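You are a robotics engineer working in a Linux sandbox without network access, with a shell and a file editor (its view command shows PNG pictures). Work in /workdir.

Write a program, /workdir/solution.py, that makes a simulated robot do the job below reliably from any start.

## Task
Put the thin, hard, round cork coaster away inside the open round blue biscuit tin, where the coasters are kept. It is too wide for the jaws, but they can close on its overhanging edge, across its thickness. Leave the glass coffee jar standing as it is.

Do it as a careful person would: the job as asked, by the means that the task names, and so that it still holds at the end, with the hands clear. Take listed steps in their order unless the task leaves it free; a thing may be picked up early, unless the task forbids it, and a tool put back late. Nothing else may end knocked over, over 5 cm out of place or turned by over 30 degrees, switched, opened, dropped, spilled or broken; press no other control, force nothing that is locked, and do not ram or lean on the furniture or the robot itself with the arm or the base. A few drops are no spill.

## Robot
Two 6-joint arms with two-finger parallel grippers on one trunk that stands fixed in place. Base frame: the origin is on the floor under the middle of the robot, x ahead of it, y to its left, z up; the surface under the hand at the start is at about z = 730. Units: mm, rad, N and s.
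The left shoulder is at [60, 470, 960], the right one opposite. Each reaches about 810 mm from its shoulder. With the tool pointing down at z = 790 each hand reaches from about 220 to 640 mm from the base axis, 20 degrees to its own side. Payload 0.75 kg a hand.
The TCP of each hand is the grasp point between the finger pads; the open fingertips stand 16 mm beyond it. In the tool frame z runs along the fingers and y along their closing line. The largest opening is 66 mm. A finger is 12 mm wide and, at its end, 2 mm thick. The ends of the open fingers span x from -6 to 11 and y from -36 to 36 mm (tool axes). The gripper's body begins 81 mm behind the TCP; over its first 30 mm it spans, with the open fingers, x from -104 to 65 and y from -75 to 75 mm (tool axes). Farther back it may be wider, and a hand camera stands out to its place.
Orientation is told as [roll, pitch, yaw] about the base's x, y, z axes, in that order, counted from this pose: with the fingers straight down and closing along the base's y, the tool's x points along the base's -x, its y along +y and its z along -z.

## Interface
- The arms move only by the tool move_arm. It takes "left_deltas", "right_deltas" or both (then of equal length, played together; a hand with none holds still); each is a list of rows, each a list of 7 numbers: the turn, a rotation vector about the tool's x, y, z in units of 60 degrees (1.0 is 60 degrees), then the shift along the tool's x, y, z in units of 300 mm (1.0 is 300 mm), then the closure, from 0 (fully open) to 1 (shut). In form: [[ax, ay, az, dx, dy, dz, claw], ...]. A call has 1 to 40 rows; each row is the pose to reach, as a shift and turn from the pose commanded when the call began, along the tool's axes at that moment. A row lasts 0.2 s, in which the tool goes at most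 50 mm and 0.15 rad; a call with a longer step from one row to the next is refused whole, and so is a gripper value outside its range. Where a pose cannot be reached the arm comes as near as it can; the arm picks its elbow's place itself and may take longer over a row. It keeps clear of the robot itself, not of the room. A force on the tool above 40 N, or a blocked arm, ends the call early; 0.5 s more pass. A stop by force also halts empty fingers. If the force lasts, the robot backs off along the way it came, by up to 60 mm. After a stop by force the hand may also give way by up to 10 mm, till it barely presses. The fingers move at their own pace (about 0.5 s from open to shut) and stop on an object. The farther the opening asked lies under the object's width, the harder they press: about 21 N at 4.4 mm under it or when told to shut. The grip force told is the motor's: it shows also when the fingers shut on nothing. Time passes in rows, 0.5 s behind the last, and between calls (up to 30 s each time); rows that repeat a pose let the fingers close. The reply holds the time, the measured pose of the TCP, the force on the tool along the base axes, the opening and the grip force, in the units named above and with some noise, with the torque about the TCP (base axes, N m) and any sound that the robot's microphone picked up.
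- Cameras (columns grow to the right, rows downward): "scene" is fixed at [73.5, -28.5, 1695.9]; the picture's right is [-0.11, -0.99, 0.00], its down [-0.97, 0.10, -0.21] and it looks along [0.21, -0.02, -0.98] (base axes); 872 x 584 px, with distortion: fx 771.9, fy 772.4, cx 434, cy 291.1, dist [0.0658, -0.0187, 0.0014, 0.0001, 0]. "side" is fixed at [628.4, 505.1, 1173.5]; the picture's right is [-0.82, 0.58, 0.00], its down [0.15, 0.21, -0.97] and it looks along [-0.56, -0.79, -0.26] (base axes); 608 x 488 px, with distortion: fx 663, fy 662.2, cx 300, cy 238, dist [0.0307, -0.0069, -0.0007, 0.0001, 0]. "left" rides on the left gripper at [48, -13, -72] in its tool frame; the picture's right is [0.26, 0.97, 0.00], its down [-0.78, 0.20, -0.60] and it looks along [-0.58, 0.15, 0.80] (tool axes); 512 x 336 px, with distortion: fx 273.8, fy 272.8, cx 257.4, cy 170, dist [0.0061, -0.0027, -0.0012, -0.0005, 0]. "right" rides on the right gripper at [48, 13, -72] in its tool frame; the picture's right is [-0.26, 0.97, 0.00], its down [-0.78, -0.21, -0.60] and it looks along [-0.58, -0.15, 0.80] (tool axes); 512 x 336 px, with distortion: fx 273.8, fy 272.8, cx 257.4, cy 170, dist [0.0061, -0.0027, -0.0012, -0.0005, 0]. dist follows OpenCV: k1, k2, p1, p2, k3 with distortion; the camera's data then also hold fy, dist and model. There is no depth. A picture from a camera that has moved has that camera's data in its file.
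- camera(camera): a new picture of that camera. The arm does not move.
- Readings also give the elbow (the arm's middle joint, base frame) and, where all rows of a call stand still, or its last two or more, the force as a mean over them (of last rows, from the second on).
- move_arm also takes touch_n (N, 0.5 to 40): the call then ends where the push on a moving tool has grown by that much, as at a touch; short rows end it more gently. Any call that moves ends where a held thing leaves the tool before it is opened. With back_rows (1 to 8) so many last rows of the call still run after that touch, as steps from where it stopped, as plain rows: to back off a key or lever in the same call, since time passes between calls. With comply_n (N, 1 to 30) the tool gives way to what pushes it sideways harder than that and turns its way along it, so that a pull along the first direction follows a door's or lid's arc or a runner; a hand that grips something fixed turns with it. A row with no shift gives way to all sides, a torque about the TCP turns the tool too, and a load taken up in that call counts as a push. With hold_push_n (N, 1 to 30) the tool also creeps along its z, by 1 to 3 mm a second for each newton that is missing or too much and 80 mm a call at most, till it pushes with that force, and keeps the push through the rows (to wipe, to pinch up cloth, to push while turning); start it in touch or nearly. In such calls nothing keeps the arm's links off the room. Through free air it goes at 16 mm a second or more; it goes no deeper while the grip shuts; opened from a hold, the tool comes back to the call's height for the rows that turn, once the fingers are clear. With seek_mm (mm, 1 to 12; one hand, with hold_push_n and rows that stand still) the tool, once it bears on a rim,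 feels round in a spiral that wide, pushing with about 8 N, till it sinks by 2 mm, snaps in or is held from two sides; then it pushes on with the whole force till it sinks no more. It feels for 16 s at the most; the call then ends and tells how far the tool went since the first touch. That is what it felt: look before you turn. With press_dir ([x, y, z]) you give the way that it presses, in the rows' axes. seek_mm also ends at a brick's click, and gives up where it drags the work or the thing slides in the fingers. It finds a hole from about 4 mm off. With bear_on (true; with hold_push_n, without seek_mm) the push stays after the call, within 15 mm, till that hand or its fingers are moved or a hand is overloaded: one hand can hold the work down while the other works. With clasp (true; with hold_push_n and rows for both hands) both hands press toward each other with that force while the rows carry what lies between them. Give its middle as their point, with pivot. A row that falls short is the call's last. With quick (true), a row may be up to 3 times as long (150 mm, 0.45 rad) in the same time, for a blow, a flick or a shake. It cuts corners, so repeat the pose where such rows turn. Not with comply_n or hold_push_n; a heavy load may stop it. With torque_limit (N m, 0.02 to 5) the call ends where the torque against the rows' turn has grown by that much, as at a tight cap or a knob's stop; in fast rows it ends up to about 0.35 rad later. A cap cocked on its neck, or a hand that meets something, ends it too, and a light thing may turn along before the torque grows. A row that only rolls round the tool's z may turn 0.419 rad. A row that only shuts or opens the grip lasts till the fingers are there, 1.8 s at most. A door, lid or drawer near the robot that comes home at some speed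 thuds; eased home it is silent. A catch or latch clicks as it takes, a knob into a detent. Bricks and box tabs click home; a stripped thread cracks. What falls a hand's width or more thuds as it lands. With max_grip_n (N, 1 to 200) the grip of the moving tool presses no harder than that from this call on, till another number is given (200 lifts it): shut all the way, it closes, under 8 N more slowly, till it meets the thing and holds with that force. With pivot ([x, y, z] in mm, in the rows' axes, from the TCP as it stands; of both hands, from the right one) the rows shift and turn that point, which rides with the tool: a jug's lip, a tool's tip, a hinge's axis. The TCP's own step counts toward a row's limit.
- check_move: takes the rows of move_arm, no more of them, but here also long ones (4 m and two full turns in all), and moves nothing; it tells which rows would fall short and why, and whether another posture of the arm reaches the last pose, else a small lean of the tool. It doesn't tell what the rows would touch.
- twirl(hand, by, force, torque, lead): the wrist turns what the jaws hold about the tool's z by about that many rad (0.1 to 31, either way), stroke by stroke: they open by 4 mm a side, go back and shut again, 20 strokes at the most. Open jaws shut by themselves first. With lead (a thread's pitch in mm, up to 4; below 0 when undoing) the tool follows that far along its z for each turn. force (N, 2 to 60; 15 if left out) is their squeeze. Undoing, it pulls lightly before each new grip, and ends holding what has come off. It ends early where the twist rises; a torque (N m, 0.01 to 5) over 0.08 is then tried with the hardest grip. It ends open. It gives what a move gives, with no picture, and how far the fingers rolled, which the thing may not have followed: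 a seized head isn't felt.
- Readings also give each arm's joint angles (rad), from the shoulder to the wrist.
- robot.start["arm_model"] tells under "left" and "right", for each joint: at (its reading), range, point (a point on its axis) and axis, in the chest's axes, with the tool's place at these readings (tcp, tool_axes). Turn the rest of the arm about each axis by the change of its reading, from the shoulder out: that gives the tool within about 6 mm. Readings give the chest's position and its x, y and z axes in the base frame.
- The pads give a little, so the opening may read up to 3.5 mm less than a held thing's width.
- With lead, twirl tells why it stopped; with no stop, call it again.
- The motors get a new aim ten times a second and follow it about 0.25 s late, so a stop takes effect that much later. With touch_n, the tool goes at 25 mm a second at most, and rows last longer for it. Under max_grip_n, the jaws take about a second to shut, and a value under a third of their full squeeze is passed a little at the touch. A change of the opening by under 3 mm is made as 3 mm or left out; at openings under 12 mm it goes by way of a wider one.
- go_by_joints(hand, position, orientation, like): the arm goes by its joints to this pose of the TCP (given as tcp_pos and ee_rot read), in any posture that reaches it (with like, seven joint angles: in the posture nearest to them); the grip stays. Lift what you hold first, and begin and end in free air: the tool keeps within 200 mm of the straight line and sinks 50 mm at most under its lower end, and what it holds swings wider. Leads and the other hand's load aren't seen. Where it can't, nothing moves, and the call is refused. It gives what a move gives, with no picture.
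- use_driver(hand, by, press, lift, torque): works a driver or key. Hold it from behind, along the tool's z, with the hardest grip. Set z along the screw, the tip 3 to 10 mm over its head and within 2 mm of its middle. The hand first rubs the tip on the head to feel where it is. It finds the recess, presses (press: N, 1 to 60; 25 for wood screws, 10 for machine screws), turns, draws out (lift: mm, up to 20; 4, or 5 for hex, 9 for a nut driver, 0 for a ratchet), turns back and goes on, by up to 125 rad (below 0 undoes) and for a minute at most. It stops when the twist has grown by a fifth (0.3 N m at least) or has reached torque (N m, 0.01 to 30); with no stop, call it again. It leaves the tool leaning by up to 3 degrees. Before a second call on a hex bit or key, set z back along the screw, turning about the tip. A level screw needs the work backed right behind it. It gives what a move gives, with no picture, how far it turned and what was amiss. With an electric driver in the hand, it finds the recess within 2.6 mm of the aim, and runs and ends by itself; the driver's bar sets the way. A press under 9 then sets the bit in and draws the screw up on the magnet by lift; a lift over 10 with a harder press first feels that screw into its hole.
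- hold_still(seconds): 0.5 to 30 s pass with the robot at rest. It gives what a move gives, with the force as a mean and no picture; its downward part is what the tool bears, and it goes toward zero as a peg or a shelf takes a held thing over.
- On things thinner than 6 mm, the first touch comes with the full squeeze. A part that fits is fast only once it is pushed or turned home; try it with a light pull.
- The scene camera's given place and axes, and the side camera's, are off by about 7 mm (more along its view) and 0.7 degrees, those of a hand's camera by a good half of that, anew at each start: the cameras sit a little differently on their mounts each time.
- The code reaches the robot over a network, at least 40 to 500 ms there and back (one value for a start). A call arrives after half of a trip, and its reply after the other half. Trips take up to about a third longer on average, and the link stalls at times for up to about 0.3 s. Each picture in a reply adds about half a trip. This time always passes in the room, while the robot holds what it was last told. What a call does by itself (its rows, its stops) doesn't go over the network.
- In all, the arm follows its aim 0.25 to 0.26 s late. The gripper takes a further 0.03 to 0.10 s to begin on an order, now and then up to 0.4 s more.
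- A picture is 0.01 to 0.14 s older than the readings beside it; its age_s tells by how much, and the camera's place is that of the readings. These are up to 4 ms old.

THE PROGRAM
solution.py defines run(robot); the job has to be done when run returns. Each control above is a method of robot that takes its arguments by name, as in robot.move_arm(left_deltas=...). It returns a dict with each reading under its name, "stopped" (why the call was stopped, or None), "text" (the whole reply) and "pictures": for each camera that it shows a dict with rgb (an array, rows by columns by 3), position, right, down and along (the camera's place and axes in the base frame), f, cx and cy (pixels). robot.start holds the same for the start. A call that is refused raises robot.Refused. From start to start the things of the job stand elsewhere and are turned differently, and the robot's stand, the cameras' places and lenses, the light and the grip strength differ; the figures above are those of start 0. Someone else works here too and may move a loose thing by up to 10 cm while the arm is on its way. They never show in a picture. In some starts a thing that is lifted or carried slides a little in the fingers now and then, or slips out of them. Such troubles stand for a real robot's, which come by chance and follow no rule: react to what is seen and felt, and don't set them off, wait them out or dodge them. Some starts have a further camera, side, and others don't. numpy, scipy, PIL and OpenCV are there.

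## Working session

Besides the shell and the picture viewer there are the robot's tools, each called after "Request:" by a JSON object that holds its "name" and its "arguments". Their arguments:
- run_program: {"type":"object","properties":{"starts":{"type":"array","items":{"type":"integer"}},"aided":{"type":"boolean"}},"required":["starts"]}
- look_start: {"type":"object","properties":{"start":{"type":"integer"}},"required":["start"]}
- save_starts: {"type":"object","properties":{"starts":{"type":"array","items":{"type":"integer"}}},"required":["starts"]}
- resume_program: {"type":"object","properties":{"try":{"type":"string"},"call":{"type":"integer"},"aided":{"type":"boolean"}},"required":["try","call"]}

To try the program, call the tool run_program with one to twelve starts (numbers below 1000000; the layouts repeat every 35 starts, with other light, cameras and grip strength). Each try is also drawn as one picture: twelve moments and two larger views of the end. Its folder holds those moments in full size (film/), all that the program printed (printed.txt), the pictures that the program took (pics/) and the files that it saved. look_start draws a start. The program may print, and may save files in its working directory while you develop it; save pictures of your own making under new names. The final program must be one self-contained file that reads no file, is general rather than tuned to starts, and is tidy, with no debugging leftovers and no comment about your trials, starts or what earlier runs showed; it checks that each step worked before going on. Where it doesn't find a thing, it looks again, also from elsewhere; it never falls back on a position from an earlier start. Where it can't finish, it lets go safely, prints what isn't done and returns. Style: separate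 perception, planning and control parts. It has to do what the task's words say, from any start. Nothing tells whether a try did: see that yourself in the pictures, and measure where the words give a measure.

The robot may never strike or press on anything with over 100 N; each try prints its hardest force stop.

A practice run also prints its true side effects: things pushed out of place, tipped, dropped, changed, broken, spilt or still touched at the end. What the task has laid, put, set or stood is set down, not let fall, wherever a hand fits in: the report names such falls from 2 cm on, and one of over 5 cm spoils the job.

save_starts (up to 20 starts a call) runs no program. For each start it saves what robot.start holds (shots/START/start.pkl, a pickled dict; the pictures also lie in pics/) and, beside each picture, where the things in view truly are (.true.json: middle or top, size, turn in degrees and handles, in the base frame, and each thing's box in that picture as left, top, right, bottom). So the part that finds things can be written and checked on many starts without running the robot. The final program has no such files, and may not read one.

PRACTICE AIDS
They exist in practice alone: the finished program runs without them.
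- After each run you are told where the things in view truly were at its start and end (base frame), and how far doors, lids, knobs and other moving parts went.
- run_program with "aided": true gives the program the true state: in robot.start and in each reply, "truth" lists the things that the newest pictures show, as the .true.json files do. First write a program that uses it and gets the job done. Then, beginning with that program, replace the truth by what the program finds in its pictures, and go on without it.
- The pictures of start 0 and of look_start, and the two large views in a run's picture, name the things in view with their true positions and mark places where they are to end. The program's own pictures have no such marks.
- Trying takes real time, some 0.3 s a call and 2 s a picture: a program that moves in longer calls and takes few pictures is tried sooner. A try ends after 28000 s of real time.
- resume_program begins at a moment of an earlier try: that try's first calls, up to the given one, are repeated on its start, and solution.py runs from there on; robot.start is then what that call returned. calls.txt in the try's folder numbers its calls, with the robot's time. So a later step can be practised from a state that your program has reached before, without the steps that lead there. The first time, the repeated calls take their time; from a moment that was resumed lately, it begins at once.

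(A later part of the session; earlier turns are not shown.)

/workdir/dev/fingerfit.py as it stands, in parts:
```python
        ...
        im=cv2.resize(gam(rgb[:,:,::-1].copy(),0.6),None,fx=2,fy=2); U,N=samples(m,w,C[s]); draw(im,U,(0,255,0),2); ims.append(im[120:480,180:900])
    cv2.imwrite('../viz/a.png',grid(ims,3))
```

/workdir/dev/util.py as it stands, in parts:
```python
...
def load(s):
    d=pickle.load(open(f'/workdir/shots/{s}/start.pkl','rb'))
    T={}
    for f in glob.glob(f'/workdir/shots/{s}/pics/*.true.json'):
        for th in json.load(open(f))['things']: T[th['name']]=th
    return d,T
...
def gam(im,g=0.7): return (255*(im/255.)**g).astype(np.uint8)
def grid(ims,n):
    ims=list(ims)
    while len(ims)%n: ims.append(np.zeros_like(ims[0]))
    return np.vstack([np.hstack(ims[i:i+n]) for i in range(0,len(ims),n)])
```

Request:
{"name": "run_program", "arguments": {"starts": [0,1,3,6,9,12,14,18,25,34], "aided": true}}

```text
start 0: the program ran to its end; ended at 34 s after 28 calls; force stops 0; side effects: none; picture: runs/005_start0/film.png
truly, at the start (base frame, mm): coaster middle [350.0, 68.0, 899.0], turned -90.0 degrees; biscuit tin middle [291.0, -194.0, 772.0], turned -85.0 degrees; lid middle [350.0, 68.0, 883.0], turned -90.0 degrees; coffee jar middle [350.0, 68.0, 811.0], turned -90.0 degrees; cup middle [564.0, -29.0, 767.0], turned -86.0 degrees; saucer middle [563.0, -12.0, 741.0], turned -90.0 degrees; kettle switch middle [676.0, -308.0, 929.0], turned to -0.0 degrees (shut 0.0, open 14.0); kettle lid middle [690.0, -217.0, 924.0], turned to -0.0 degrees (shut 0.0, open 82.0); silver sachet middle [537.0, 248.0, 733.0]; electric kettle middle [685.0, -252.0, 831.0], turned -99.0 degrees
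truly, at the end (base frame, mm): coaster middle [350.0, 68.0, 899.0], turned -90.0 degrees; biscuit tin middle [291.0, -194.0, 772.0], turned -85.0 degrees; coffee jar middle [350.0, 68.0, 811.0], turned -90.0 degrees; lid middle [350.0, 68.0, 883.0], turned -90.0 degrees; cup middle [564.0, -29.0, 767.0], turned -86.0 degrees; saucer middle [563.0, -12.0, 741.0], turned -90.0 degrees; electric kettle middle [685.0, -252.0, 831.0], turned -99.0 degrees; silver sachet middle [537.0, 248.0, 733.0]
truly, parts that move: kettle switch turns from 0 (shut) to 14 (open) degrees: -0 at the start, -0 to -0 on the way, -0 at the end; kettle lid turns from 0 (shut) to 82 (open) degrees: -0 at the start, -0 to -0 on the way, -0 at the end
park None [ 2.3 -0.3 -7.2] [ 1.6  0.1 -0.3] [12.6, -4.9, 5.5] [0.002, 1.555]
V1 None [-1.4 -2.6 -6.8] [ 1.4 -0.2  0.2] [-5.4, -11.3, -0.7] [-0.024, 0.164]
V2 None [-0.2  0.5 -1.7] [ 0.4 -0.   0.1] [1.8, 2.0, 7.3] [0.002, -0.826]
V3 None [-2.2 -2.5 -7.5] [ 1.2 -0.   0.1] [-6.1, -7.7, 6.9] [0.003, -0.855]
V3b None [-1.2 -2.9 -6. ] [ 0.8 -0.1  0. ] [-6.7, -10.3, 6.0] [0.0, -0.855]
V3c None [-1.3 -2.9 -8. ] [ 1.1 -0.1  0. ] [-4.9, -7.6, 7.0] [0.0, -0.862]
V3d None [ 0.3 -0.3 -7. ] [ 0.8 -0.1  0. ] [2.7, 5.1, 3.9] [0.0, -0.869]
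V3e None [  0.1  -0.5 -10.5] [ 0.9 -0.1  0. ] [4.3, 4.1, -3.5] [0.0, -0.867]
up None [  1.1   0.6 -16.2] [1.6 0.  0.1] [6.1, 12.3, -9.3] [-0.007, -0.7]
W1 None [-0.2 -2.  -4.7] [0.7 0.2 0.1] [-6.4, -10.1, -5.8] [0.005, 1.133]
W2 None [-2.9 -1.2 -5.1] [ 0.9  0.2 -0.2] [-9.1, -9.6, -6.0] [0.002, 1.138]
W3 None [ 1.6 -0.1  1.2] [ 0.4 -0.   0. ] [-0.4, 0.6, 6.6] [0.003, 0.918]
W4 None [1.6 0.8 1. ] [ 0.4  0.  -0.2] [2.1, 0.6, 7.8] [0.003, 0.714]
W5 None [0.7 0.4 2.4] [ 0.4  0.  -0.2] [2.8, 0.9, 6.4] [0.003, 0.55]

start 1: the program ran to its end; ended at 31 s after 28 calls; force stops 0; side effects: none; picture: runs/005_start1/film.png
truly, at the start (base frame, mm): coaster middle [270.0, 130.0, 899.0], turned -90.0 degrees; biscuit tin middle [273.0, -87.0, 772.0], turned 152.0 degrees; lid middle [270.0, 130.0, 883.0], turned -90.0 degrees; coffee jar middle [270.0, 130.0, 811.0], turned -90.0 degrees
truly, at the end (base frame, mm): coaster middle [270.0, 130.0, 899.0], turned -90.0 degrees; biscuit tin middle [273.0, -87.0, 772.0], turned 152.0 degrees; coffee jar middle [270.0, 130.0, 811.0], turned -90.0 degrees; lid middle [270.0, 130.0, 883.0], turned -90.0 degrees; cup middle [484.0, 33.0, 767.0], turned -86.0 degrees; saucer middle [483.0, 50.0, 741.0], turned -90.0 degrees; electric kettle middle [605.0, -190.0, 831.0], turned -98.0 degrees; silver sachet middle [537.0, 198.0, 733.0]
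truly, parts that move: kettle lid turns from 0 (shut) to 82 (open) degrees: -0 at the start, -0 to -0 on the way, -0 at the end
park None [-1.9  1.1 -4. ] [ 0.6 -0.  -0.4] [-6.1, 3.0, -6.3] [0.002, 1.55]
V1 None [-0.6 -5.4 -7.1] [ 1.4 -0.2  0.2] [-2.1, -12.7, 0.0] [-0.014, 0.178]
V2 None [-0.5 -0.2 -0.8] [0.7 0.3 0.5] [2.2, 3.5, 6.2] [-0.01, -0.771]
V3 None [-1.2 -3.8 -7.7] [1.4 0.  0.2] [-4.0, -10.7, 6.5] [-0.003, -0.803]
V3b None [-1.2 -3.4 -6.6] [1.  0.  0.2] [-4.0, -11.0, 5.2] [-0.003, -0.803]
V3c None [-1.1 -3.3 -6.7] [1.2 0.  0.2] [-2.6, -7.8, 6.2] [-0.003, -0.805]
V3d None [ 0.1 -0.4 -5.2] [ 0.7 -0.1  0.2] [2.6, 4.0, 4.8] [-0.002, -0.815]
V3e None [-0.1 -0.6 -8.7] [0.8 0.  0.2] [1.7, 5.4, -2.1] [-0.002, -0.815]
up None [  0.3   0.  -15.1] [ 1.6 -0.2  0.2] [5.9, 11.4, -8.4] [0.003, -0.667]
W1 None [-1.4 -1.5 -5.9] [ 0.8 -0.1 -0. ] [-5.3, -13.8, -5.6] [-0.002, 1.178]
W2 None [-3.5 -2.6 -7.2] [ 1.  -0.1 -0.2] [-7.1, -12.3, -4.0] [-0.002, 1.194]
W3 None [-0.7 -0.6 -3.1] [ 0.5  0.  -0.1] [1.0, 2.7, 6.9] [0.002, 0.981]
W4 None [-0.6 -0.8 -2.4] [ 0.5  0.  -0.1] [0.9, 2.5, 7.0] [0.003, 0.803]
W5 None [ 0.3  0.  -1. ] [ 0.4  0.  -0.1] [1.0, 3.2, 6.1] [0.003, 0.663]

start 3: the program ran to its end; ended at 35 s after 28 calls; force stops 0; side effects: none; picture: runs/005_start3/film.png
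truly, at the start (base frame, mm): coaster middle [450.0, 134.0, 899.0], turned -90.0 degrees; biscuit tin middle [383.0, -148.0, 772.0], turned 159.0 degrees; lid middle [450.0, 134.0, 883.0], turned -90.0 degrees; coffee jar middle [450.0, 134.0, 811.0], turned -90.0 degrees; cup middle [664.0, 37.0, 767.0], turned -86.0 degrees; saucer middle [663.0, 54.0, 741.0], turned -90.0 degrees; kettle switch middle [776.0, -242.0, 929.0], turned to -0.0 degrees (shut 0.0, open 14.0); kettle lid middle [790.0, -152.0, 924.0], turned to -0.0 degrees (shut 0.0, open 82.0); silver sachet middle [637.0, 398.0, 733.0]
truly, at the end (base frame, mm): coaster middle [450.0, 134.0, 899.0], turned -90.0 degrees; biscuit tin middle [335.0, -224.0, 772.0], turned 163.0 degrees; coffee jar middle [450.0, 134.0, 811.0], turned -90.0 degrees; lid middle [450.0, 134.0, 883.0], turned -90.0 degrees; cup middle [664.0, 37.0, 767.0], turned -86.0 degrees; saucer middle [663.0, 54.0, 741.0], turned -90.0 degrees; electric kettle middle [785.0, -186.0, 831.0], turned -99.0 degrees; kettle lid middle [790.0, -152.0, 924.0], turned to -0.0 degrees (shut 0.0, open 82.0); kettle switch middle [776.0, -242.0, 929.0], turned to -0.0 degrees (shut 0.0, open 14.0)
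truly, parts that move: kettle switch turns from 0 (shut) to 14 (open) degrees: -0 at the start, -0 to -0 on the way, -0 at the end; kettle lid turns from 0 (shut) to 82 (open) degrees: -0 at the start, -0 to -0 on the way, -0 at the end
park None [ 1.9 -0.5 -7. ] [ 1.3 -0.1 -0.2] [5.6, -1.0, -1.1] [0.0, 1.552]
V1 None [-1.2 -4.2 -9.7] [ 1.4 -0.2 -0. ] [-7.7, -14.9, -0.5] [-0.007, 0.271]
V2 None [ 0.1  0.3 -2.1] [0.7 0.  0.1] [2.9, 3.8, 6.4] [-0.003, -0.616]
V3 None [ -2.   -3.1 -10.4] [1.5 0.1 0.1] [-7.9, -12.4, 5.0] [-0.003, -0.62]
V3b None [-2.  -2.8 -8.6] [1.2 0.  0.1] [-8.9, -14.4, 4.8] [-0.003, -0.616]
V3c None [-1.7 -2.8 -8.2] [1.4 0.1 0.1] [-5.5, -8.6, 5.9] [-0.003, -0.616]
V3d None [-0.2 -0.4 -7.7] [1.1 0.1 0.1] [4.5, 5.4, 2.9] [-0.003, -0.623]
V3e None [ -0.3  -0.6 -11.1] [1.1 0.1 0.1] [1.4, 2.9, 0.0] [-0.003, -0.623]
up None [  0.5   0.9 -23.1] [2.4 0.  0.1] [7.9, 13.9, -7.9] [-0.007, -0.525]
W1 None [-2.5 -2.  -5.3] [ 0.8 -0.1 -0.2] [-10.7, -14.4, -7.3] [0.0, 1.201]
W2 None [-2.7 -2.3 -6.4] [ 0.8 -0.1 -0.2] [-12.7, -12.5, -7.9] [0.0, 1.216]
W3 None [-0.6 -0.2 -2.2] [ 0.3 -0.1 -0.2] [2.1, 2.0, 7.5] [0.0, 1.004]
W4 None [-1.1 -0.8 -1.7] [ 0.3 -0.1 -0.2] [3.2, 2.7, 6.3] [0.0, 0.829]
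W5 None [-1.3 -0.9 -1.6] [ 0.3 -0.1 -0.2] [3.8, 3.7, 6.6] [-0.002, 0.689]

start 6: the program ran to its end; ended at 27 s after 28 calls; force stops 0; side effects: none; picture: runs/005_start6/film.png
truly, at the start (base frame, mm): coaster middle [350.0, -42.0, 899.0], turned -90.0 degrees; biscuit tin middle [382.0, -424.0, 772.0], turned 34.0 degrees; lid middle [350.0, -42.0, 883.0], turned -90.0 degrees; coffee jar middle [350.0, -42.0, 811.0], turned -90.0 degrees; cup middle [564.0, -139.0, 767.0], turned -86.0 degrees; saucer middle [563.0, -122.0, 741.0], turned -90.0 degrees; kettle switch middle [676.0, -418.0, 929.0], turned to -0.0 degrees (shut 0.0, open 14.0); silver sachet middle [537.0, 198.0, 733.0]; kettle lid middle [690.0, -327.0, 924.0], turned to -0.0 degrees (shut 0.0, open 82.0)
truly, at the end (base frame, mm): coaster middle [350.0, -42.0, 899.0], turned -90.0 degrees; biscuit tin middle [317.0, -414.0, 772.0], turned 35.0 degrees; kettle switch middle [676.0, -418.0, 929.0], turned to -0.0 degrees (shut 0.0, open 14.0); electric kettle middle [685.0, -362.0, 831.0], turned -99.0 degrees; kettle lid middle [690.0, -327.0, 924.0], turned to -0.0 degrees (shut 0.0, open 82.0); cup middle [564.0, -139.0, 767.0], turned -86.0 degrees; car leaflet middle [559.0, -702.0, 729.0], its own corners [[696.0, -583.0, 729.0], [401.0, -612.0, 729.0], [422.0, -821.0, 729.0], [717.0, -792.0, 730.0]], 100% lying open; saucer middle [563.0, -122.0, 741.0], turned -90.0 degrees; coffee jar middle [350.0, -42.0, 811.0], turned -90.0 degrees; lid middle [350.0, -42.0, 883.0], turned -90.0 degrees
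truly, parts that move: kettle switch turns from 0 (shut) to 14 (open) degrees: -0 at the start, -0 to -0 on the way, -0 at the end; kettle lid turns from 0 (shut) to 82 (open) degrees: -0 at the start, -0 to -0 on the way, -0 at the end
park None [-0.2  0.9  0.2] [ 0.3  0.1 -0.4] [0.8, 1.3, 6.2] [0.002, 1.559]
V1 None [-2.1 -4.7 -2.7] [ 1.  -0.2  0.3] [-2.4, -5.4, 3.1] [0.005, 0.168]
V2 None [-1.1  1.1  0.2] [0.2 0.6 0.2] [2.9, 0.8, 9.7] [-0.014, -0.963]
V3 None [-4.1 -2.3 -4. ] [1.  0.3 0.1] [-5.2, -5.6, 8.6] [-0.003, -1.038]
V3b None [-3.5 -1.7 -2.7] [0.6 0.2 0.1] [-6.8, -7.4, 6.5] [-0.003, -1.038]
V3c None [-2.9 -2.3 -4.4] [0.9 0.2 0.2] [-4.7, -4.8, 9.0] [-0.003, -1.049]
V3d None [-1.1  0.  -3.2] [0.5 0.1 0.2] [0.3, 3.9, 6.3] [-0.003, -1.056]
V3e None [-0.9 -0.4 -7.5] [0.9 0.1 0.2] [2.4, 1.9, -5.7] [0.0, -1.049]
up None [  0.8   0.5 -11.8] [ 1.5 -0.1  0.1] [8.6, 9.4, -11.0] [-0.002, -0.773]
W1 None [-3.4  1.7 -5.3] [ 0.5 -0.1 -0.2] [-10.7, -3.0, -5.7] [-0.002, 1.126]
W2 None [-4.8  1.5 -4.5] [ 0.7  0.2 -0.1] [-11.1, -0.5, -3.9] [0.002, 1.131]
W3 None [-1.   1.1  2. ] [ 0.1  0.1 -0.1] [0.5, 0.7, 7.9] [0.003, 0.899]
W4 None [-2.   1.1  0.4] [ 0.1  0.2 -0.2] [0.9, 0.7, 7.1] [0.005, 0.675]
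W5 None [-0.9  1.  -2.1] [ 0.2  0.3 -0.2] [1.7, 0.8, 7.7] [0.009, 0.483]

start 9: the program ran to its end; ended at 30 s after 28 calls; force stops 0; side effects: none; picture: runs/005_start9/film.png
truly, at the start (base frame, mm): coaster middle [428.0, 130.0, 899.0], turned -90.0 degrees; biscuit tin middle [508.0, -237.0, 772.0], turned 39.0 degrees; lid middle [428.0, 130.0, 883.0], turned -90.0 degrees; coffee jar middle [428.0, 130.0, 811.0], turned -90.0 degrees; cup middle [642.0, 33.0, 767.0], turned -86.0 degrees; saucer middle [641.0, 50.0, 741.0], turned -90.0 degrees
truly, at the end (base frame, mm): coaster middle [428.0, 130.0, 899.0], turned -90.0 degrees; biscuit tin middle [508.0, -237.0, 772.0], turned 39.0 degrees; kettle switch middle [754.0, -246.0, 929.0], turned to -0.0 degrees (shut 0.0, open 14.0); electric kettle middle [763.0, -190.0, 831.0], turned -99.0 degrees; kettle lid middle [768.0, -156.0, 924.0], turned to -0.0 degrees (shut 0.0, open 82.0); cup middle [642.0, 33.0, 767.0], turned -86.0 degrees; saucer middle [641.0, 50.0, 741.0], turned -90.0 degrees; lid middle [428.0, 130.0, 883.0], turned -90.0 degrees; coffee jar middle [428.0, 130.0, 811.0], turned -90.0 degrees
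truly, parts that move: kettle lid turns from 0 (shut) to 82 (open) degrees: -0 at the start, -0 to -0 on the way, -0 at the end; kettle switch turns from 0 (shut) to 14 (open) degrees: -0 at the start, -0 to -0 on the way, -0 at the end
park None [ 2.7  0.  -8. ] [ 1.9 -0.2 -0.3] [13.6, -3.9, 6.2] [-0.002, 1.559]
V1 None [ -1.8  -5.1 -10.1] [ 1.4 -0.2  0.4] [-7.5, -15.1, -1.7] [-0.003, 0.246]
V2 None [ 0.2 -0.5 -2.6] [ 0.5 -0.3  0.2] [4.5, 3.5, 6.4] [0.009, -0.656]
V3 None [ -2.2  -3.8 -10.3] [ 1.4 -0.3  0.2] [-6.9, -13.1, 5.8] [0.009, -0.658]
V3b None [-1.8 -3.2 -8.6] [ 1.  -0.3  0.1] [-8.3, -14.4, 5.7] [0.009, -0.656]
V3c None [-1.7 -2.9 -8.8] [ 1.3 -0.3  0.2] [-7.7, -13.7, 5.0] [0.009, -0.656]
V3d None [-0.   0.2 -8.1] [ 1.1 -0.3  0.2] [2.8, 3.2, 4.0] [0.009, -0.66]
V3e None [ -0.1   0.1 -11.4] [ 1.1 -0.3  0.2] [2.0, 4.4, -1.7] [0.009, -0.66]
up None [  0.9   2.  -24.8] [2.2 0.  0.1] [9.1, 15.3, -8.6] [-0.002, -0.564]
W1 None [-3.1 -1.3 -5.5] [ 0.8 -0.1 -0.2] [-18.0, -11.7, -7.4] [0.0, 1.278]
W2 None [-2.3 -1.2 -6.3] [ 0.9  0.  -0.1] [-21.0, -9.9, -7.7] [0.0, 1.309]
W3 None [-1.9 -1.5 -1.7] [ 0.4 -0.1 -0.2] [4.0, 2.2, 6.6] [0.0, 1.093]
W4 None [ 0.2 -0.6 -0.8] [ 0.3 -0.1 -0.2] [3.6, 2.5, 6.5] [0.0, 0.93]
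W5 None [ 0.6 -0.3 -2.6] [ 0.3 -0.1 -0.2] [4.7, 2.1, 6.7] [0.0, 0.799]

start 12: the program ran to its end; ended at 33 s after 28 calls; force stops 0; side effects: none; picture: runs/005_start12/film.png
truly, at the start (base frame, mm): coaster middle [223.0, 130.0, 899.0], turned -90.0 degrees; biscuit tin middle [274.0, -254.0, 772.0], turned -34.0 degrees; lid middle [223.0, 130.0, 883.0], turned -90.0 degrees; coffee jar middle [223.0, 130.0, 811.0], turned -90.0 degrees; cup middle [437.0, 33.0, 767.0], turned -86.0 degrees; saucer middle [436.0, 50.0, 741.0], turned -90.0 degrees; kettle switch middle [549.0, -246.0, 929.0], turned to -0.0 degrees (shut 0.0, open 14.0); kettle lid middle [563.0, -155.0, 924.0], turned to -0.0 degrees (shut 0.0, open 82.0); silver sachet middle [537.0, 198.0, 733.0]; matt spoon middle [670.0, 48.0, 805.0], turned -35.0 degrees; matt spoon middle [673.0, 55.0, 802.0], turned -41.0 degrees; matt fork middle [678.0, 46.0, 806.0], turned -51.0 degrees; wooden cutlery holder middle [661.0, 60.0, 776.0], turned -91.0 degrees; electric kettle middle [558.0, -190.0, 831.0], turned -99.0 degrees; car leaflet middle [559.0, -702.0, 729.0], its own corners [[696.0, -583.0, 729.0], [401.0, -612.0, 729.0], [422.0, -821.0, 729.0], [717.0, -792.0, 730.0]], 100% lying open
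truly, at the end (base frame, mm): coaster middle [223.0, 130.0, 899.0], turned -90.0 degrees; biscuit tin middle [309.0, -336.0, 772.0], turned -35.0 degrees; kettle switch middle [549.0, -246.0, 929.0], turned to -0.0 degrees (shut 0.0, open 14.0); electric kettle middle [558.0, -190.0, 831.0], turned -99.0 degrees; kettle lid middle [563.0, -155.0, 924.0], turned to -0.0 degrees (shut 0.0, open 82.0); cup middle [437.0, 33.0, 767.0], turned -86.0 degrees; saucer middle [436.0, 50.0, 741.0], turned -90.0 degrees; lid middle [223.0, 130.0, 883.0], turned -90.0 degrees; coffee jar middle [223.0, 130.0, 811.0], turned -90.0 degrees
truly, parts that move: kettle switch turns from 0 (shut) to 14 (open) degrees: -0 at the start, -0 to -0 on the way, -0 at the end; kettle lid turns from 0 (shut) to 82 (open) degrees: -0 at the start, -0 to -0 on the way, -0 at the end
park None [ 3.6 -0.2 -7. ] [ 1.3 -0.  -0.4] [12.4, -3.9, 4.1] [0.0, 1.55]
V1 None [-1.6 -3.9 -7.3] [ 1.4  0.1 -0.1] [-4.8, -12.5, 0.1] [0.005, 0.168]
V2 None [-2.5  0.9 -1.8] [ 0.4  0.7 -0. ] [1.6, 4.6, 7.1] [-0.017, -0.808]
V3 None [-2.1 -5.5 -7.7] [ 1.3  0.2 -0. ] [-4.6, -10.5, 6.4] [-0.007, -0.836]
V3b None [-1.5 -4.5 -6.1] [ 0.9  0.2 -0. ] [-3.7, -12.2, 6.0] [-0.009, -0.836]
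V3c None [-1.5 -4.5 -7.4] [ 1.2  0.2 -0. ] [-2.9, -10.2, 7.5] [-0.007, -0.84]
V3d None [-0.6 -1.6 -6.5] [ 0.9  0.2 -0. ] [0.0, 3.2, 3.8] [-0.007, -0.845]
V3e None [ -0.6  -1.8 -10. ] [ 1.1  0.2 -0. ] [0.1, 4.4, -2.8] [-0.009, -0.843]
up None [  2.3   2.5 -13.8] [ 1.8  0.  -0. ] [4.7, 13.1, -8.8] [-0.01, -0.67]
W1 None [-2.7 -2.  -9.8] [ 1.5  0.1 -0.4] [-2.5, -2.4, -8.1] [0.0, 1.134]
W2 None [-4.1 -3.1 -5.7] [ 0.9  0.1 -0.1] [-8.4, -8.0, -6.1] [0.002, 1.134]
W3 None [-1.4 -0.5 -0.7] [ 0.2  0.  -0. ] [1.6, 0.7, 7.4] [0.0, 0.888]
W4 None [-1.7 -0.3  0.6] [ 0.2  0.  -0.2] [2.3, 1.3, 6.6] [0.0, 0.667]
W5 None [-0.9  0.8 -0.6] [ 0.2  0.  -0. ] [2.1, 2.1, 7.9] [-0.003, 0.468]

start 14: the program ran to its end; ended at 29 s after 28 calls; force stops 0; side effects: none; picture: runs/005_start14/film.png
truly, at the start (base frame, mm): coaster middle [264.0, 130.0, 899.0], turned -90.0 degrees; biscuit tin middle [343.0, -184.0, 772.0], turned -139.0 degrees; lid middle [264.0, 130.0, 883.0], turned -90.0 degrees; coffee jar middle [264.0, 130.0, 811.0], turned -90.0 degrees; cup middle [478.0, 33.0, 767.0], turned -86.0 degrees; kettle switch middle [590.0, -246.0, 929.0], turned to -0.0 degrees (shut 0.0, open 14.0); kettle lid middle [604.0, -155.0, 924.0], turned to -0.0 degrees (shut 0.0, open 82.0); saucer middle [477.0, 50.0, 741.0], turned -90.0 degrees; silver sachet middle [537.0, 198.0, 733.0]; electric kettle middle [599.0, -190.0, 831.0], turned -99.0 degrees
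truly, at the end (base frame, mm): coaster middle [264.0, 130.0, 899.0], turned -90.0 degrees; biscuit tin middle [315.0, -130.0, 772.0], turned -139.0 degrees; cup middle [478.0, 33.0, 767.0], turned -86.0 degrees; electric kettle middle [599.0, -190.0, 831.0], turned -99.0 degrees; kettle lid middle [604.0, -155.0, 924.0], turned to -0.0 degrees (shut 0.0, open 82.0); kettle switch middle [590.0, -246.0, 929.0], turned to -0.0 degrees (shut 0.0, open 14.0); saucer middle [477.0, 50.0, 741.0], turned -90.0 degrees; coffee jar middle [264.0, 130.0, 811.0], turned -90.0 degrees; lid middle [264.0, 130.0, 883.0], turned -90.0 degrees; silver sachet middle [537.0, 198.0, 733.0]; wooden cutlery holder middle [702.0, 60.0, 776.0], turned -91.0 degrees; matt fork middle [719.0, 46.0, 806.0], turned -51.0 degrees; matt spoon middle [711.0, 48.0, 805.0], turned -35.0 degrees; matt spoon middle [714.0, 55.0, 802.0], turned -41.0 degrees
truly, parts that move: kettle switch turns from 0 (shut) to 14 (open) degrees: -0 at the start, -0 to -0 on the way, -0 at the end; kettle lid turns from 0 (shut) to 82 (open) degrees: -0 at the start, -0 to -0 on the way, -0 at the end
park None [ 1.7  0.3 -6.9] [ 1.3 -0.  -0.4] [11.7, -3.0, 5.6] [0.0, 1.55]
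V1 None [-0.5 -5.  -8.7] [ 1.5 -0.1  0.1] [-4.1, -11.4, 0.1] [0.01, 0.175]
V2 None [ 0.4  0.2 -1.4] [0.5 0.  0.3] [2.1, 2.8, 6.5] [-0.007, -0.782]
V3 None [-1.2 -4.3 -7.5] [1.2 0.  0.3] [-2.6, -9.9, 6.1] [-0.005, -0.81]
V3b None [-0.9 -3.8 -6.7] [0.9 0.  0.3] [-2.5, -11.5, 5.1] [-0.003, -0.81]
V3c None [-1.  -3.9 -7.2] [1.2 0.  0.3] [-3.6, -9.8, 6.8] [-0.003, -0.812]
V3d None [ 0.2 -0.9 -6.4] [0.9 0.  0.3] [2.1, 3.1, 3.6] [-0.003, -0.817]
V3e None [ 0.1 -1.  -9.8] [1.  0.  0.3] [2.3, 2.8, -1.9] [-0.003, -0.815]
up None [  1.1   0.6 -17.1] [ 1.9 -0.1  0.1] [3.1, 11.8, -9.0] [0.0, -0.665]
W1 None [-2.5 -0.5 -4.6] [0.9 0.1 0. ] [-8.2, -10.3, -5.8] [0.002, 1.155]
W2 None [-3.9 -0.5 -4.8] [ 0.9  0.2 -0.1] [-9.4, -7.9, -6.1] [0.003, 1.166]
W3 None [-1.3 -0.7 -0.1] [ 0.5  0.2 -0.3] [0.7, 1.8, 6.8] [0.005, 0.946]
W4 None [-0.7 -0.2 -2. ] [ 0.5  0.2 -0.3] [1.9, 2.0, 5.7] [0.007, 0.752]
W5 None [-0.9 -0.2 -1. ] [ 0.4  0.2 -0.3] [2.8, 2.6, 5.8] [0.009, 0.6]

start 18: the program ran to its end; ended at 39 s after 28 calls; force stops 0; side effects: none; picture: runs/005_start18/film.png
truly, at the start (base frame, mm): coaster middle [400.0, -36.0, 899.0], turned -90.0 degrees; biscuit tin middle [364.0, -215.0, 772.0], turned 17.0 degrees; lid middle [400.0, -36.0, 883.0], turned -90.0 degrees; coffee jar middle [400.0, -36.0, 811.0], turned -90.0 degrees; kettle switch middle [726.0, -412.0, 929.0], turned to -0.0 degrees (shut 0.0, open 14.0); kettle lid middle [740.0, -322.0, 924.0], turned to -0.0 degrees (shut 0.0, open 82.0); electric kettle middle [735.0, -356.0, 831.0], turned -99.0 degrees
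truly, at the end (base frame, mm): coaster middle [400.0, -36.0, 899.0], turned -90.0 degrees; biscuit tin middle [304.0, -282.0, 772.0], turned 18.0 degrees; coffee jar middle [400.0, -36.0, 811.0], turned -90.0 degrees; lid middle [400.0, -36.0, 883.0], turned -90.0 degrees; cup middle [614.0, -133.0, 767.0], turned -86.0 degrees; saucer middle [613.0, -116.0, 741.0], turned -90.0 degrees; electric kettle middle [735.0, -356.0, 831.0], turned -99.0 degrees; kettle lid middle [740.0, -322.0, 924.0], turned to -0.0 degrees (shut 0.0, open 82.0); kettle switch middle [726.0, -412.0, 929.0], turned to -0.0 degrees (shut 0.0, open 14.0)
truly, parts that move: kettle switch turns from 0 (shut) to 14 (open) degrees: -0 at the start, -0 to -0 on the way, -0 at the end; kettle lid turns from 0 (shut) to 82 (open) degrees: -0 at the start, -0 to -0 on the way, -0 at the end
park None [ 1.9 -0.6 -7.5] [ 1.4  0.1 -0.3] [11.6, -3.7, 3.8] [0.003, 1.55]
V1 None [-2.5 -4.1 -6.5] [ 1.1 -0.2 -0.1] [-6.3, -8.1, -0.9] [-0.024, 0.143]
V2 None [ 0.6 -0.5 -1.5] [ 0.6 -0.3 -0.1] [0.7, 2.6, 7.5] [0.009, -0.913]
V3 None [-1.3 -3.6 -5.1] [ 1.3 -0.2  0.1] [-4.2, -7.3, 6.2] [-0.002, -0.963]
V3b None [-1.6 -3.1 -5.1] [ 1.1 -0.1  0.1] [-5.0, -7.6, 4.5] [-0.002, -0.965]
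V3c None [-1.5 -2.8 -5.2] [1.2 0.  0.2] [-3.0, -5.4, 8.6] [-0.002, -0.97]
V3d None [ 0.1 -0.  -4.5] [1.  0.  0.2] [3.1, 4.1, 3.0] [-0.002, -0.976]
V3e None [-0.4 -0.5 -8.8] [1.3 0.  0.2] [2.5, 2.5, -5.3] [0.0, -0.972]
up None [ -0.1   1.3 -11.8] [ 1.6 -0.   0. ] [7.2, 10.4, -9.5] [0.005, -0.747]
W1 None [-2.  -1.4 -4.7] [ 0.4  0.  -0.1] [-8.5, -9.3, -4.9] [0.002, 1.14]
W2 None [-4.2  0.  -4.8] [ 0.6  0.1 -0.3] [-11.1, -8.1, -4.6] [0.0, 1.154]
W3 None [-1.6  0.2 -1. ] [ 0.2 -0.   0. ] [0.7, 0.7, 6.3] [-0.002, 0.932]
W4 None [-1.4  0.3 -1.2] [ 0.2 -0.1 -0. ] [1.5, 1.2, 6.5] [-0.002, 0.74]
W5 None [-0.5 -0.2 -0.5] [ 0.2 -0.1 -0.1] [2.7, 1.4, 6.2] [0.0, 0.588]

start 25: the program ran to its end; ended at 28 s after 28 calls; force stops 0; side effects: none; picture: runs/005_start25/film.png
truly, at the start (base frame, mm): coaster middle [350.0, -55.0, 899.0], turned -90.0 degrees; biscuit tin middle [428.0, -399.0, 772.0], turned 150.0 degrees; lid middle [350.0, -55.0, 883.0], turned -90.0 degrees; coffee jar middle [350.0, -55.0, 811.0], turned -90.0 degrees; kettle switch middle [676.0, -431.0, 929.0], turned to -0.0 degrees (shut 0.0, open 14.0); kettle lid middle [690.0, -340.0, 924.0], turned to -0.0 degrees (shut 0.0, open 82.0)
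truly, at the end (base frame, mm): coaster middle [350.0, -55.0, 899.0], turned -90.0 degrees; biscuit tin middle [428.0, -399.0, 772.0], turned 150.0 degrees; kettle switch middle [676.0, -431.0, 929.0], turned to -0.0 degrees (shut 0.0, open 14.0); electric kettle middle [685.0, -375.0, 831.0], turned -99.0 degrees; kettle lid middle [690.0, -340.0, 924.0], turned to -0.0 degrees (shut 0.0, open 82.0); cup middle [564.0, -152.0, 767.0], turned -86.0 degrees; saucer middle [563.0, -135.0, 741.0], turned -90.0 degrees; coffee jar middle [350.0, -55.0, 811.0], turned -90.0 degrees; lid middle [350.0, -55.0, 883.0], turned -90.0 degrees; car leaflet middle [559.0, -752.0, 729.0], its own corners [[696.0, -633.0, 729.0], [401.0, -662.0, 729.0], [422.0, -871.0, 729.0], [717.0, -842.0, 730.0]], 100% lying open; wooden cutlery holder middle [788.0, -125.0, 776.0], turned -91.0 degrees; matt fork middle [805.0, -139.0, 806.0], turned -51.0 degrees; matt spoon middle [797.0, -137.0, 805.0], turned -35.0 degrees; matt spoon middle [800.0, -130.0, 802.0], turned -41.0 degrees
truly, parts that move: kettle switch turns from 0 (shut) to 14 (open) degrees: -0 at the start, -0 to -0 on the way, -0 at the end; kettle lid turns from 0 (shut) to 82 (open) degrees: -0 at the start, -0 to -0 on the way, -0 at the end
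park None [-0.3  1.   0.7] [ 0.1 -0.3 -0.3] [2.2, 1.5, 6.0] [-0.003, 1.555]
V1 None [-0.   0.1 -1. ] [ 0.4 -0.1  0.2] [0.4, 0.1, 8.8] [-0.037, 0.161]
V2 None [-0.8  1.5  0.8] [0.3 0.1 0.1] [0.1, 3.7, 9.2] [0.0, -0.972]
V3 None [-3.6 -3.7 -5.2] [1.2 0.2 0.1] [-6.9, -6.1, 8.8] [-0.003, -1.058]
V3b None [-3.3 -3.  -4.1] [ 0.9  0.2 -0. ] [-6.8, -8.4, 7.1] [-0.003, -1.058]
V3c None [-3.  -2.9 -4.9] [1.2 0.2 0.1] [-5.6, -7.7, 9.4] [-0.003, -1.063]
V3d None [-1.2 -0.1 -3.7] [0.8 0.2 0.1] [-0.2, 1.7, 6.3] [-0.003, -1.072]
V3e None [-1.4 -0.2 -7.8] [ 1.2  0.2 -0. ] [1.0, 1.8, -6.3] [-0.003, -1.065]
up None [ 0.6  1.5 -8.6] [1.4 0.3 0.1] [6.1, 12.4, -9.8] [-0.014, -0.761]
W1 None [-2.9 -0.8 -6.5] [0.5 0.1 0.1] [-13.8, -4.4, -7.0] [0.002, 1.126]
W2 None [-2.6  1.4 -6. ] [ 0.9 -0.1 -0.3] [-14.3, -1.4, -6.5] [-0.002, 1.143]
W3 None [0.1 0.6 0.9] [0.2 0.2 0.1] [2.0, 2.0, 7.6] [0.005, 0.922]
W4 None [-0.7 -1.8  1.1] [0.2 0.2 0.1] [2.9, 2.5, 6.6] [0.009, 0.723]
W5 None [-0.3 -1.9 -0.1] [0.2 0.2 0.1] [3.2, 1.5, 6.9] [0.012, 0.555]

start 34: the program ran to its end; ended at 41 s after 28 calls; force stops 0; side effects: coffee jar was pushed out of place; picture: runs/005_start34/film.png
truly, at the start (base frame, mm): coaster middle [201.0, 134.0, 910.0], turned -93.0 degrees; biscuit tin middle [301.0, -197.0, 772.0], turned 166.0 degrees; lid middle [205.0, 129.0, 894.0], turned -90.0 degrees; kettle switch middle [526.0, -246.0, 929.0], turned to -0.0 degrees (shut 0.0, open 14.0); kettle lid middle [540.0, -155.0, 924.0], turned to -0.0 degrees (shut 0.0, open 82.0); coffee jar middle [208.0, 130.0, 822.0], turned -90.0 degrees; cup middle [414.0, 33.0, 767.0], turned -86.0 degrees; saucer middle [413.0, 50.0, 741.0], turned -90.0 degrees; electric kettle middle [535.0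, -190.0, 831.0], turned -99.0 degrees; silver sachet middle [537.0, 198.0, 733.0]; matt spoon middle [648.0, 48.0, 805.0], turned -35.0 degrees; matt spoon middle [651.0, 55.0, 802.0], turned -41.0 degrees; wooden cutlery holder middle [639.0, 60.0, 776.0], turned -91.0 degrees; matt fork middle [656.0, 46.0, 806.0], turned -51.0 degrees
truly, at the end (base frame, mm): coaster middle [212.0, 133.0, 899.0], turned -92.0 degrees; biscuit tin middle [337.0, -277.0, 772.0], turned 167.0 degrees; electric kettle middle [535.0, -190.0, 831.0], turned -99.0 degrees; kettle switch middle [526.0, -246.0, 929.0], turned to -0.0 degrees (shut 0.0, open 14.0); kettle lid middle [540.0, -155.0, 924.0], turned to -0.0 degrees (shut 0.0, open 82.0); cup middle [414.0, 33.0, 767.0], turned -86.0 degrees; saucer middle [413.0, 50.0, 741.0], turned -90.0 degrees; coffee jar middle [223.0, 130.0, 811.0], turned -90.0 degrees; lid middle [223.0, 130.0, 883.0], turned -90.0 degrees; wooden cutlery holder middle [639.0, 60.0, 776.0], turned -91.0 degrees; matt fork middle [656.0, 46.0, 806.0], turned -51.0 degrees; matt spoon middle [648.0, 48.0, 805.0], turned -35.0 degrees; matt spoon middle [651.0, 55.0, 802.0], turned -41.0 degrees
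truly, parts that move: kettle switch turns from 0 (shut) to 14 (open) degrees: -0 at the start, -0 to -0 on the way, -0 at the end; kettle lid turns from 0 (shut) to 82 (open) degrees: -0 at the start, -0 to -0 on the way, -0 at the end
park None [ 2.8 -0.6 -7.1] [ 1.4 -0.  -0.5] [12.7, -3.0, 3.1] [0.002, 1.552]
V1 None [ -1.1  -3.3 -10.1] [ 1.4 -0.   0. ] [-3.9, -11.7, -0.2] [-0.007, 0.197]
V2 None [-0.8  0.1 -1.2] [0.5 0.2 0.1] [0.1, 4.1, 6.9] [-0.002, -0.768]
V3 None [-1.5 -3.9 -7.5] [1.3 0.1 0.2] [-1.2, -10.7, 6.3] [-0.002, -0.801]
V3b None [-1.4 -3.4 -5.8] [0.9 0.1 0.2] [-3.1, -10.6, 3.9] [-0.002, -0.803]
V3c None [-1.2 -3.2 -6.4] [1.1 0.1 0.2] [-2.8, -7.4, 6.5] [-0.002, -0.805]
V3d None [-0.7 -0.1 -5.4] [0.9 0.1 0.2] [-0.9, 2.2, 4.4] [-0.003, -0.81]
V3e None [-0.4 -0.3 -8.7] [0.9 0.2 0.1] [-0.3, 3.2, -1.3] [-0.005, -0.81]
up None [ -0.1   1.7 -16. ] [ 1.8  0.1 -0. ] [2.2, 12.5, -7.1] [-0.005, -0.642]
W1 None [-0.7 -2.7 -4.4] [ 0.5  0.2 -0. ] [-6.1, -8.7, -5.7] [0.005, 1.131]
W2 None [-4.2 -1.9 -6. ] [ 0.8  0.  -0.1] [-8.6, -8.5, -4.2] [0.0, 1.134]
W3 None [-0.   0.9 -1. ] [0.2 0.1 0. ] [0.5, 1.5, 5.6] [0.003, 0.908]
W4 None [-0.  -0.3  0.3] [0.3 0.1 0.1] [1.0, 2.1, 6.2] [0.003, 0.71]
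W5 None [-0.6 -1.1 -1.1] [0.2 0.1 0.1] [2.3, 1.8, 6.1] [0.005, 0.538]
```

```bash
cd /workdir/dev; python3 - <<'EOF'
from util import *
for s in (3,6,12,14,18,34):
    L=pickle.load(open(f'../runs/005_start{s}/log.pkl','rb'))
    last=None
    for e in L[1:]:
        if 'truth' not in e: continue
        T={t['name']:t['centre'] for t in e['truth']}
        cur=(T.get('coaster'),T.get('coffee jar'),T.get('biscuit tin'))
        if cur!=last: print(s,e['tag'],e['d']['clock'],cur)
        last=cur
ims=[]
for s in (0,9,25):
    L=pickle.load(open(f'../runs/005_start{s}/log.pkl','rb'))
    for e in L[1:]:
        if e['tag'] in('V1','V2','V3','W1','W2','W3','W4','W5'):
            im=cv2.resize(gam(e['pics']['right']['rgb'][:,:,::-1].copy()),None,fx=.8,fy=.8,interpolation=cv2.INTER_AREA); cv2.putText(im,f"{s} {e['tag']}",(5,20),0,0.6,(0,255,255),2); ims.append(im)
cv2.imwrite('../viz/a.png',grid(ims,4))
EOF
```

```text
3 park 6.4 ([450.0, 134.0, 899.0], [450.0, 134.0, 811.0], [383.0, -148.0, 772.0])
3 W4 32.7 ([450.0, 134.0, 899.0], [450.0, 134.0, 811.0], [348.0, -203.0, 772.0])
3 W5 34.4 ([450.0, 134.0, 899.0], [450.0, 134.0, 811.0], [335.0, -224.0, 772.0])
6 park 5.9 ([350.0, -42.0, 899.0], None, [382.0, -424.0, 772.0])
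6 V1 9.6 ([350.0, -42.0, 899.0], [350.0, -42.0, 811.0], [382.0, -424.0, 772.0])
6 W5 26.6 ([350.0, -42.0, 899.0], [350.0, -42.0, 811.0], [318.0, -414.0, 772.0])
12 park 6.2 ([223.0, 130.0, 899.0], [223.0, 130.0, 811.0], [274.0, -254.0, 772.0])
12 W5 32.3 ([223.0, 130.0, 899.0], [223.0, 130.0, 811.0], [309.0, -336.0, 772.0])
14 park 6.1 ([264.0, 130.0, 899.0], [264.0, 130.0, 811.0], [343.0, -184.0, 772.0])
14 W5 29.1 ([264.0, 130.0, 899.0], [264.0, 130.0, 811.0], [315.0, -130.0, 772.0])
18 park 6.6 ([400.0, -36.0, 899.0], None, [364.0, -215.0, 772.0])
18 V1 12.0 ([400.0, -36.0, 899.0], [400.0, -36.0, 811.0], [364.0, -215.0, 772.0])
18 W5 37.8 ([400.0, -36.0, 899.0], [400.0, -36.0, 811.0], [304.0, -282.0, 772.0])
34 park 6.8 ([212.0, 133.0, 899.0], [223.0, 130.0, 811.0], [301.0, -197.0, 772.0])
34 W5 40.2 ([212.0, 133.0, 899.0], [223.0, 130.0, 811.0], [337.0, -277.0, 772.0])
```

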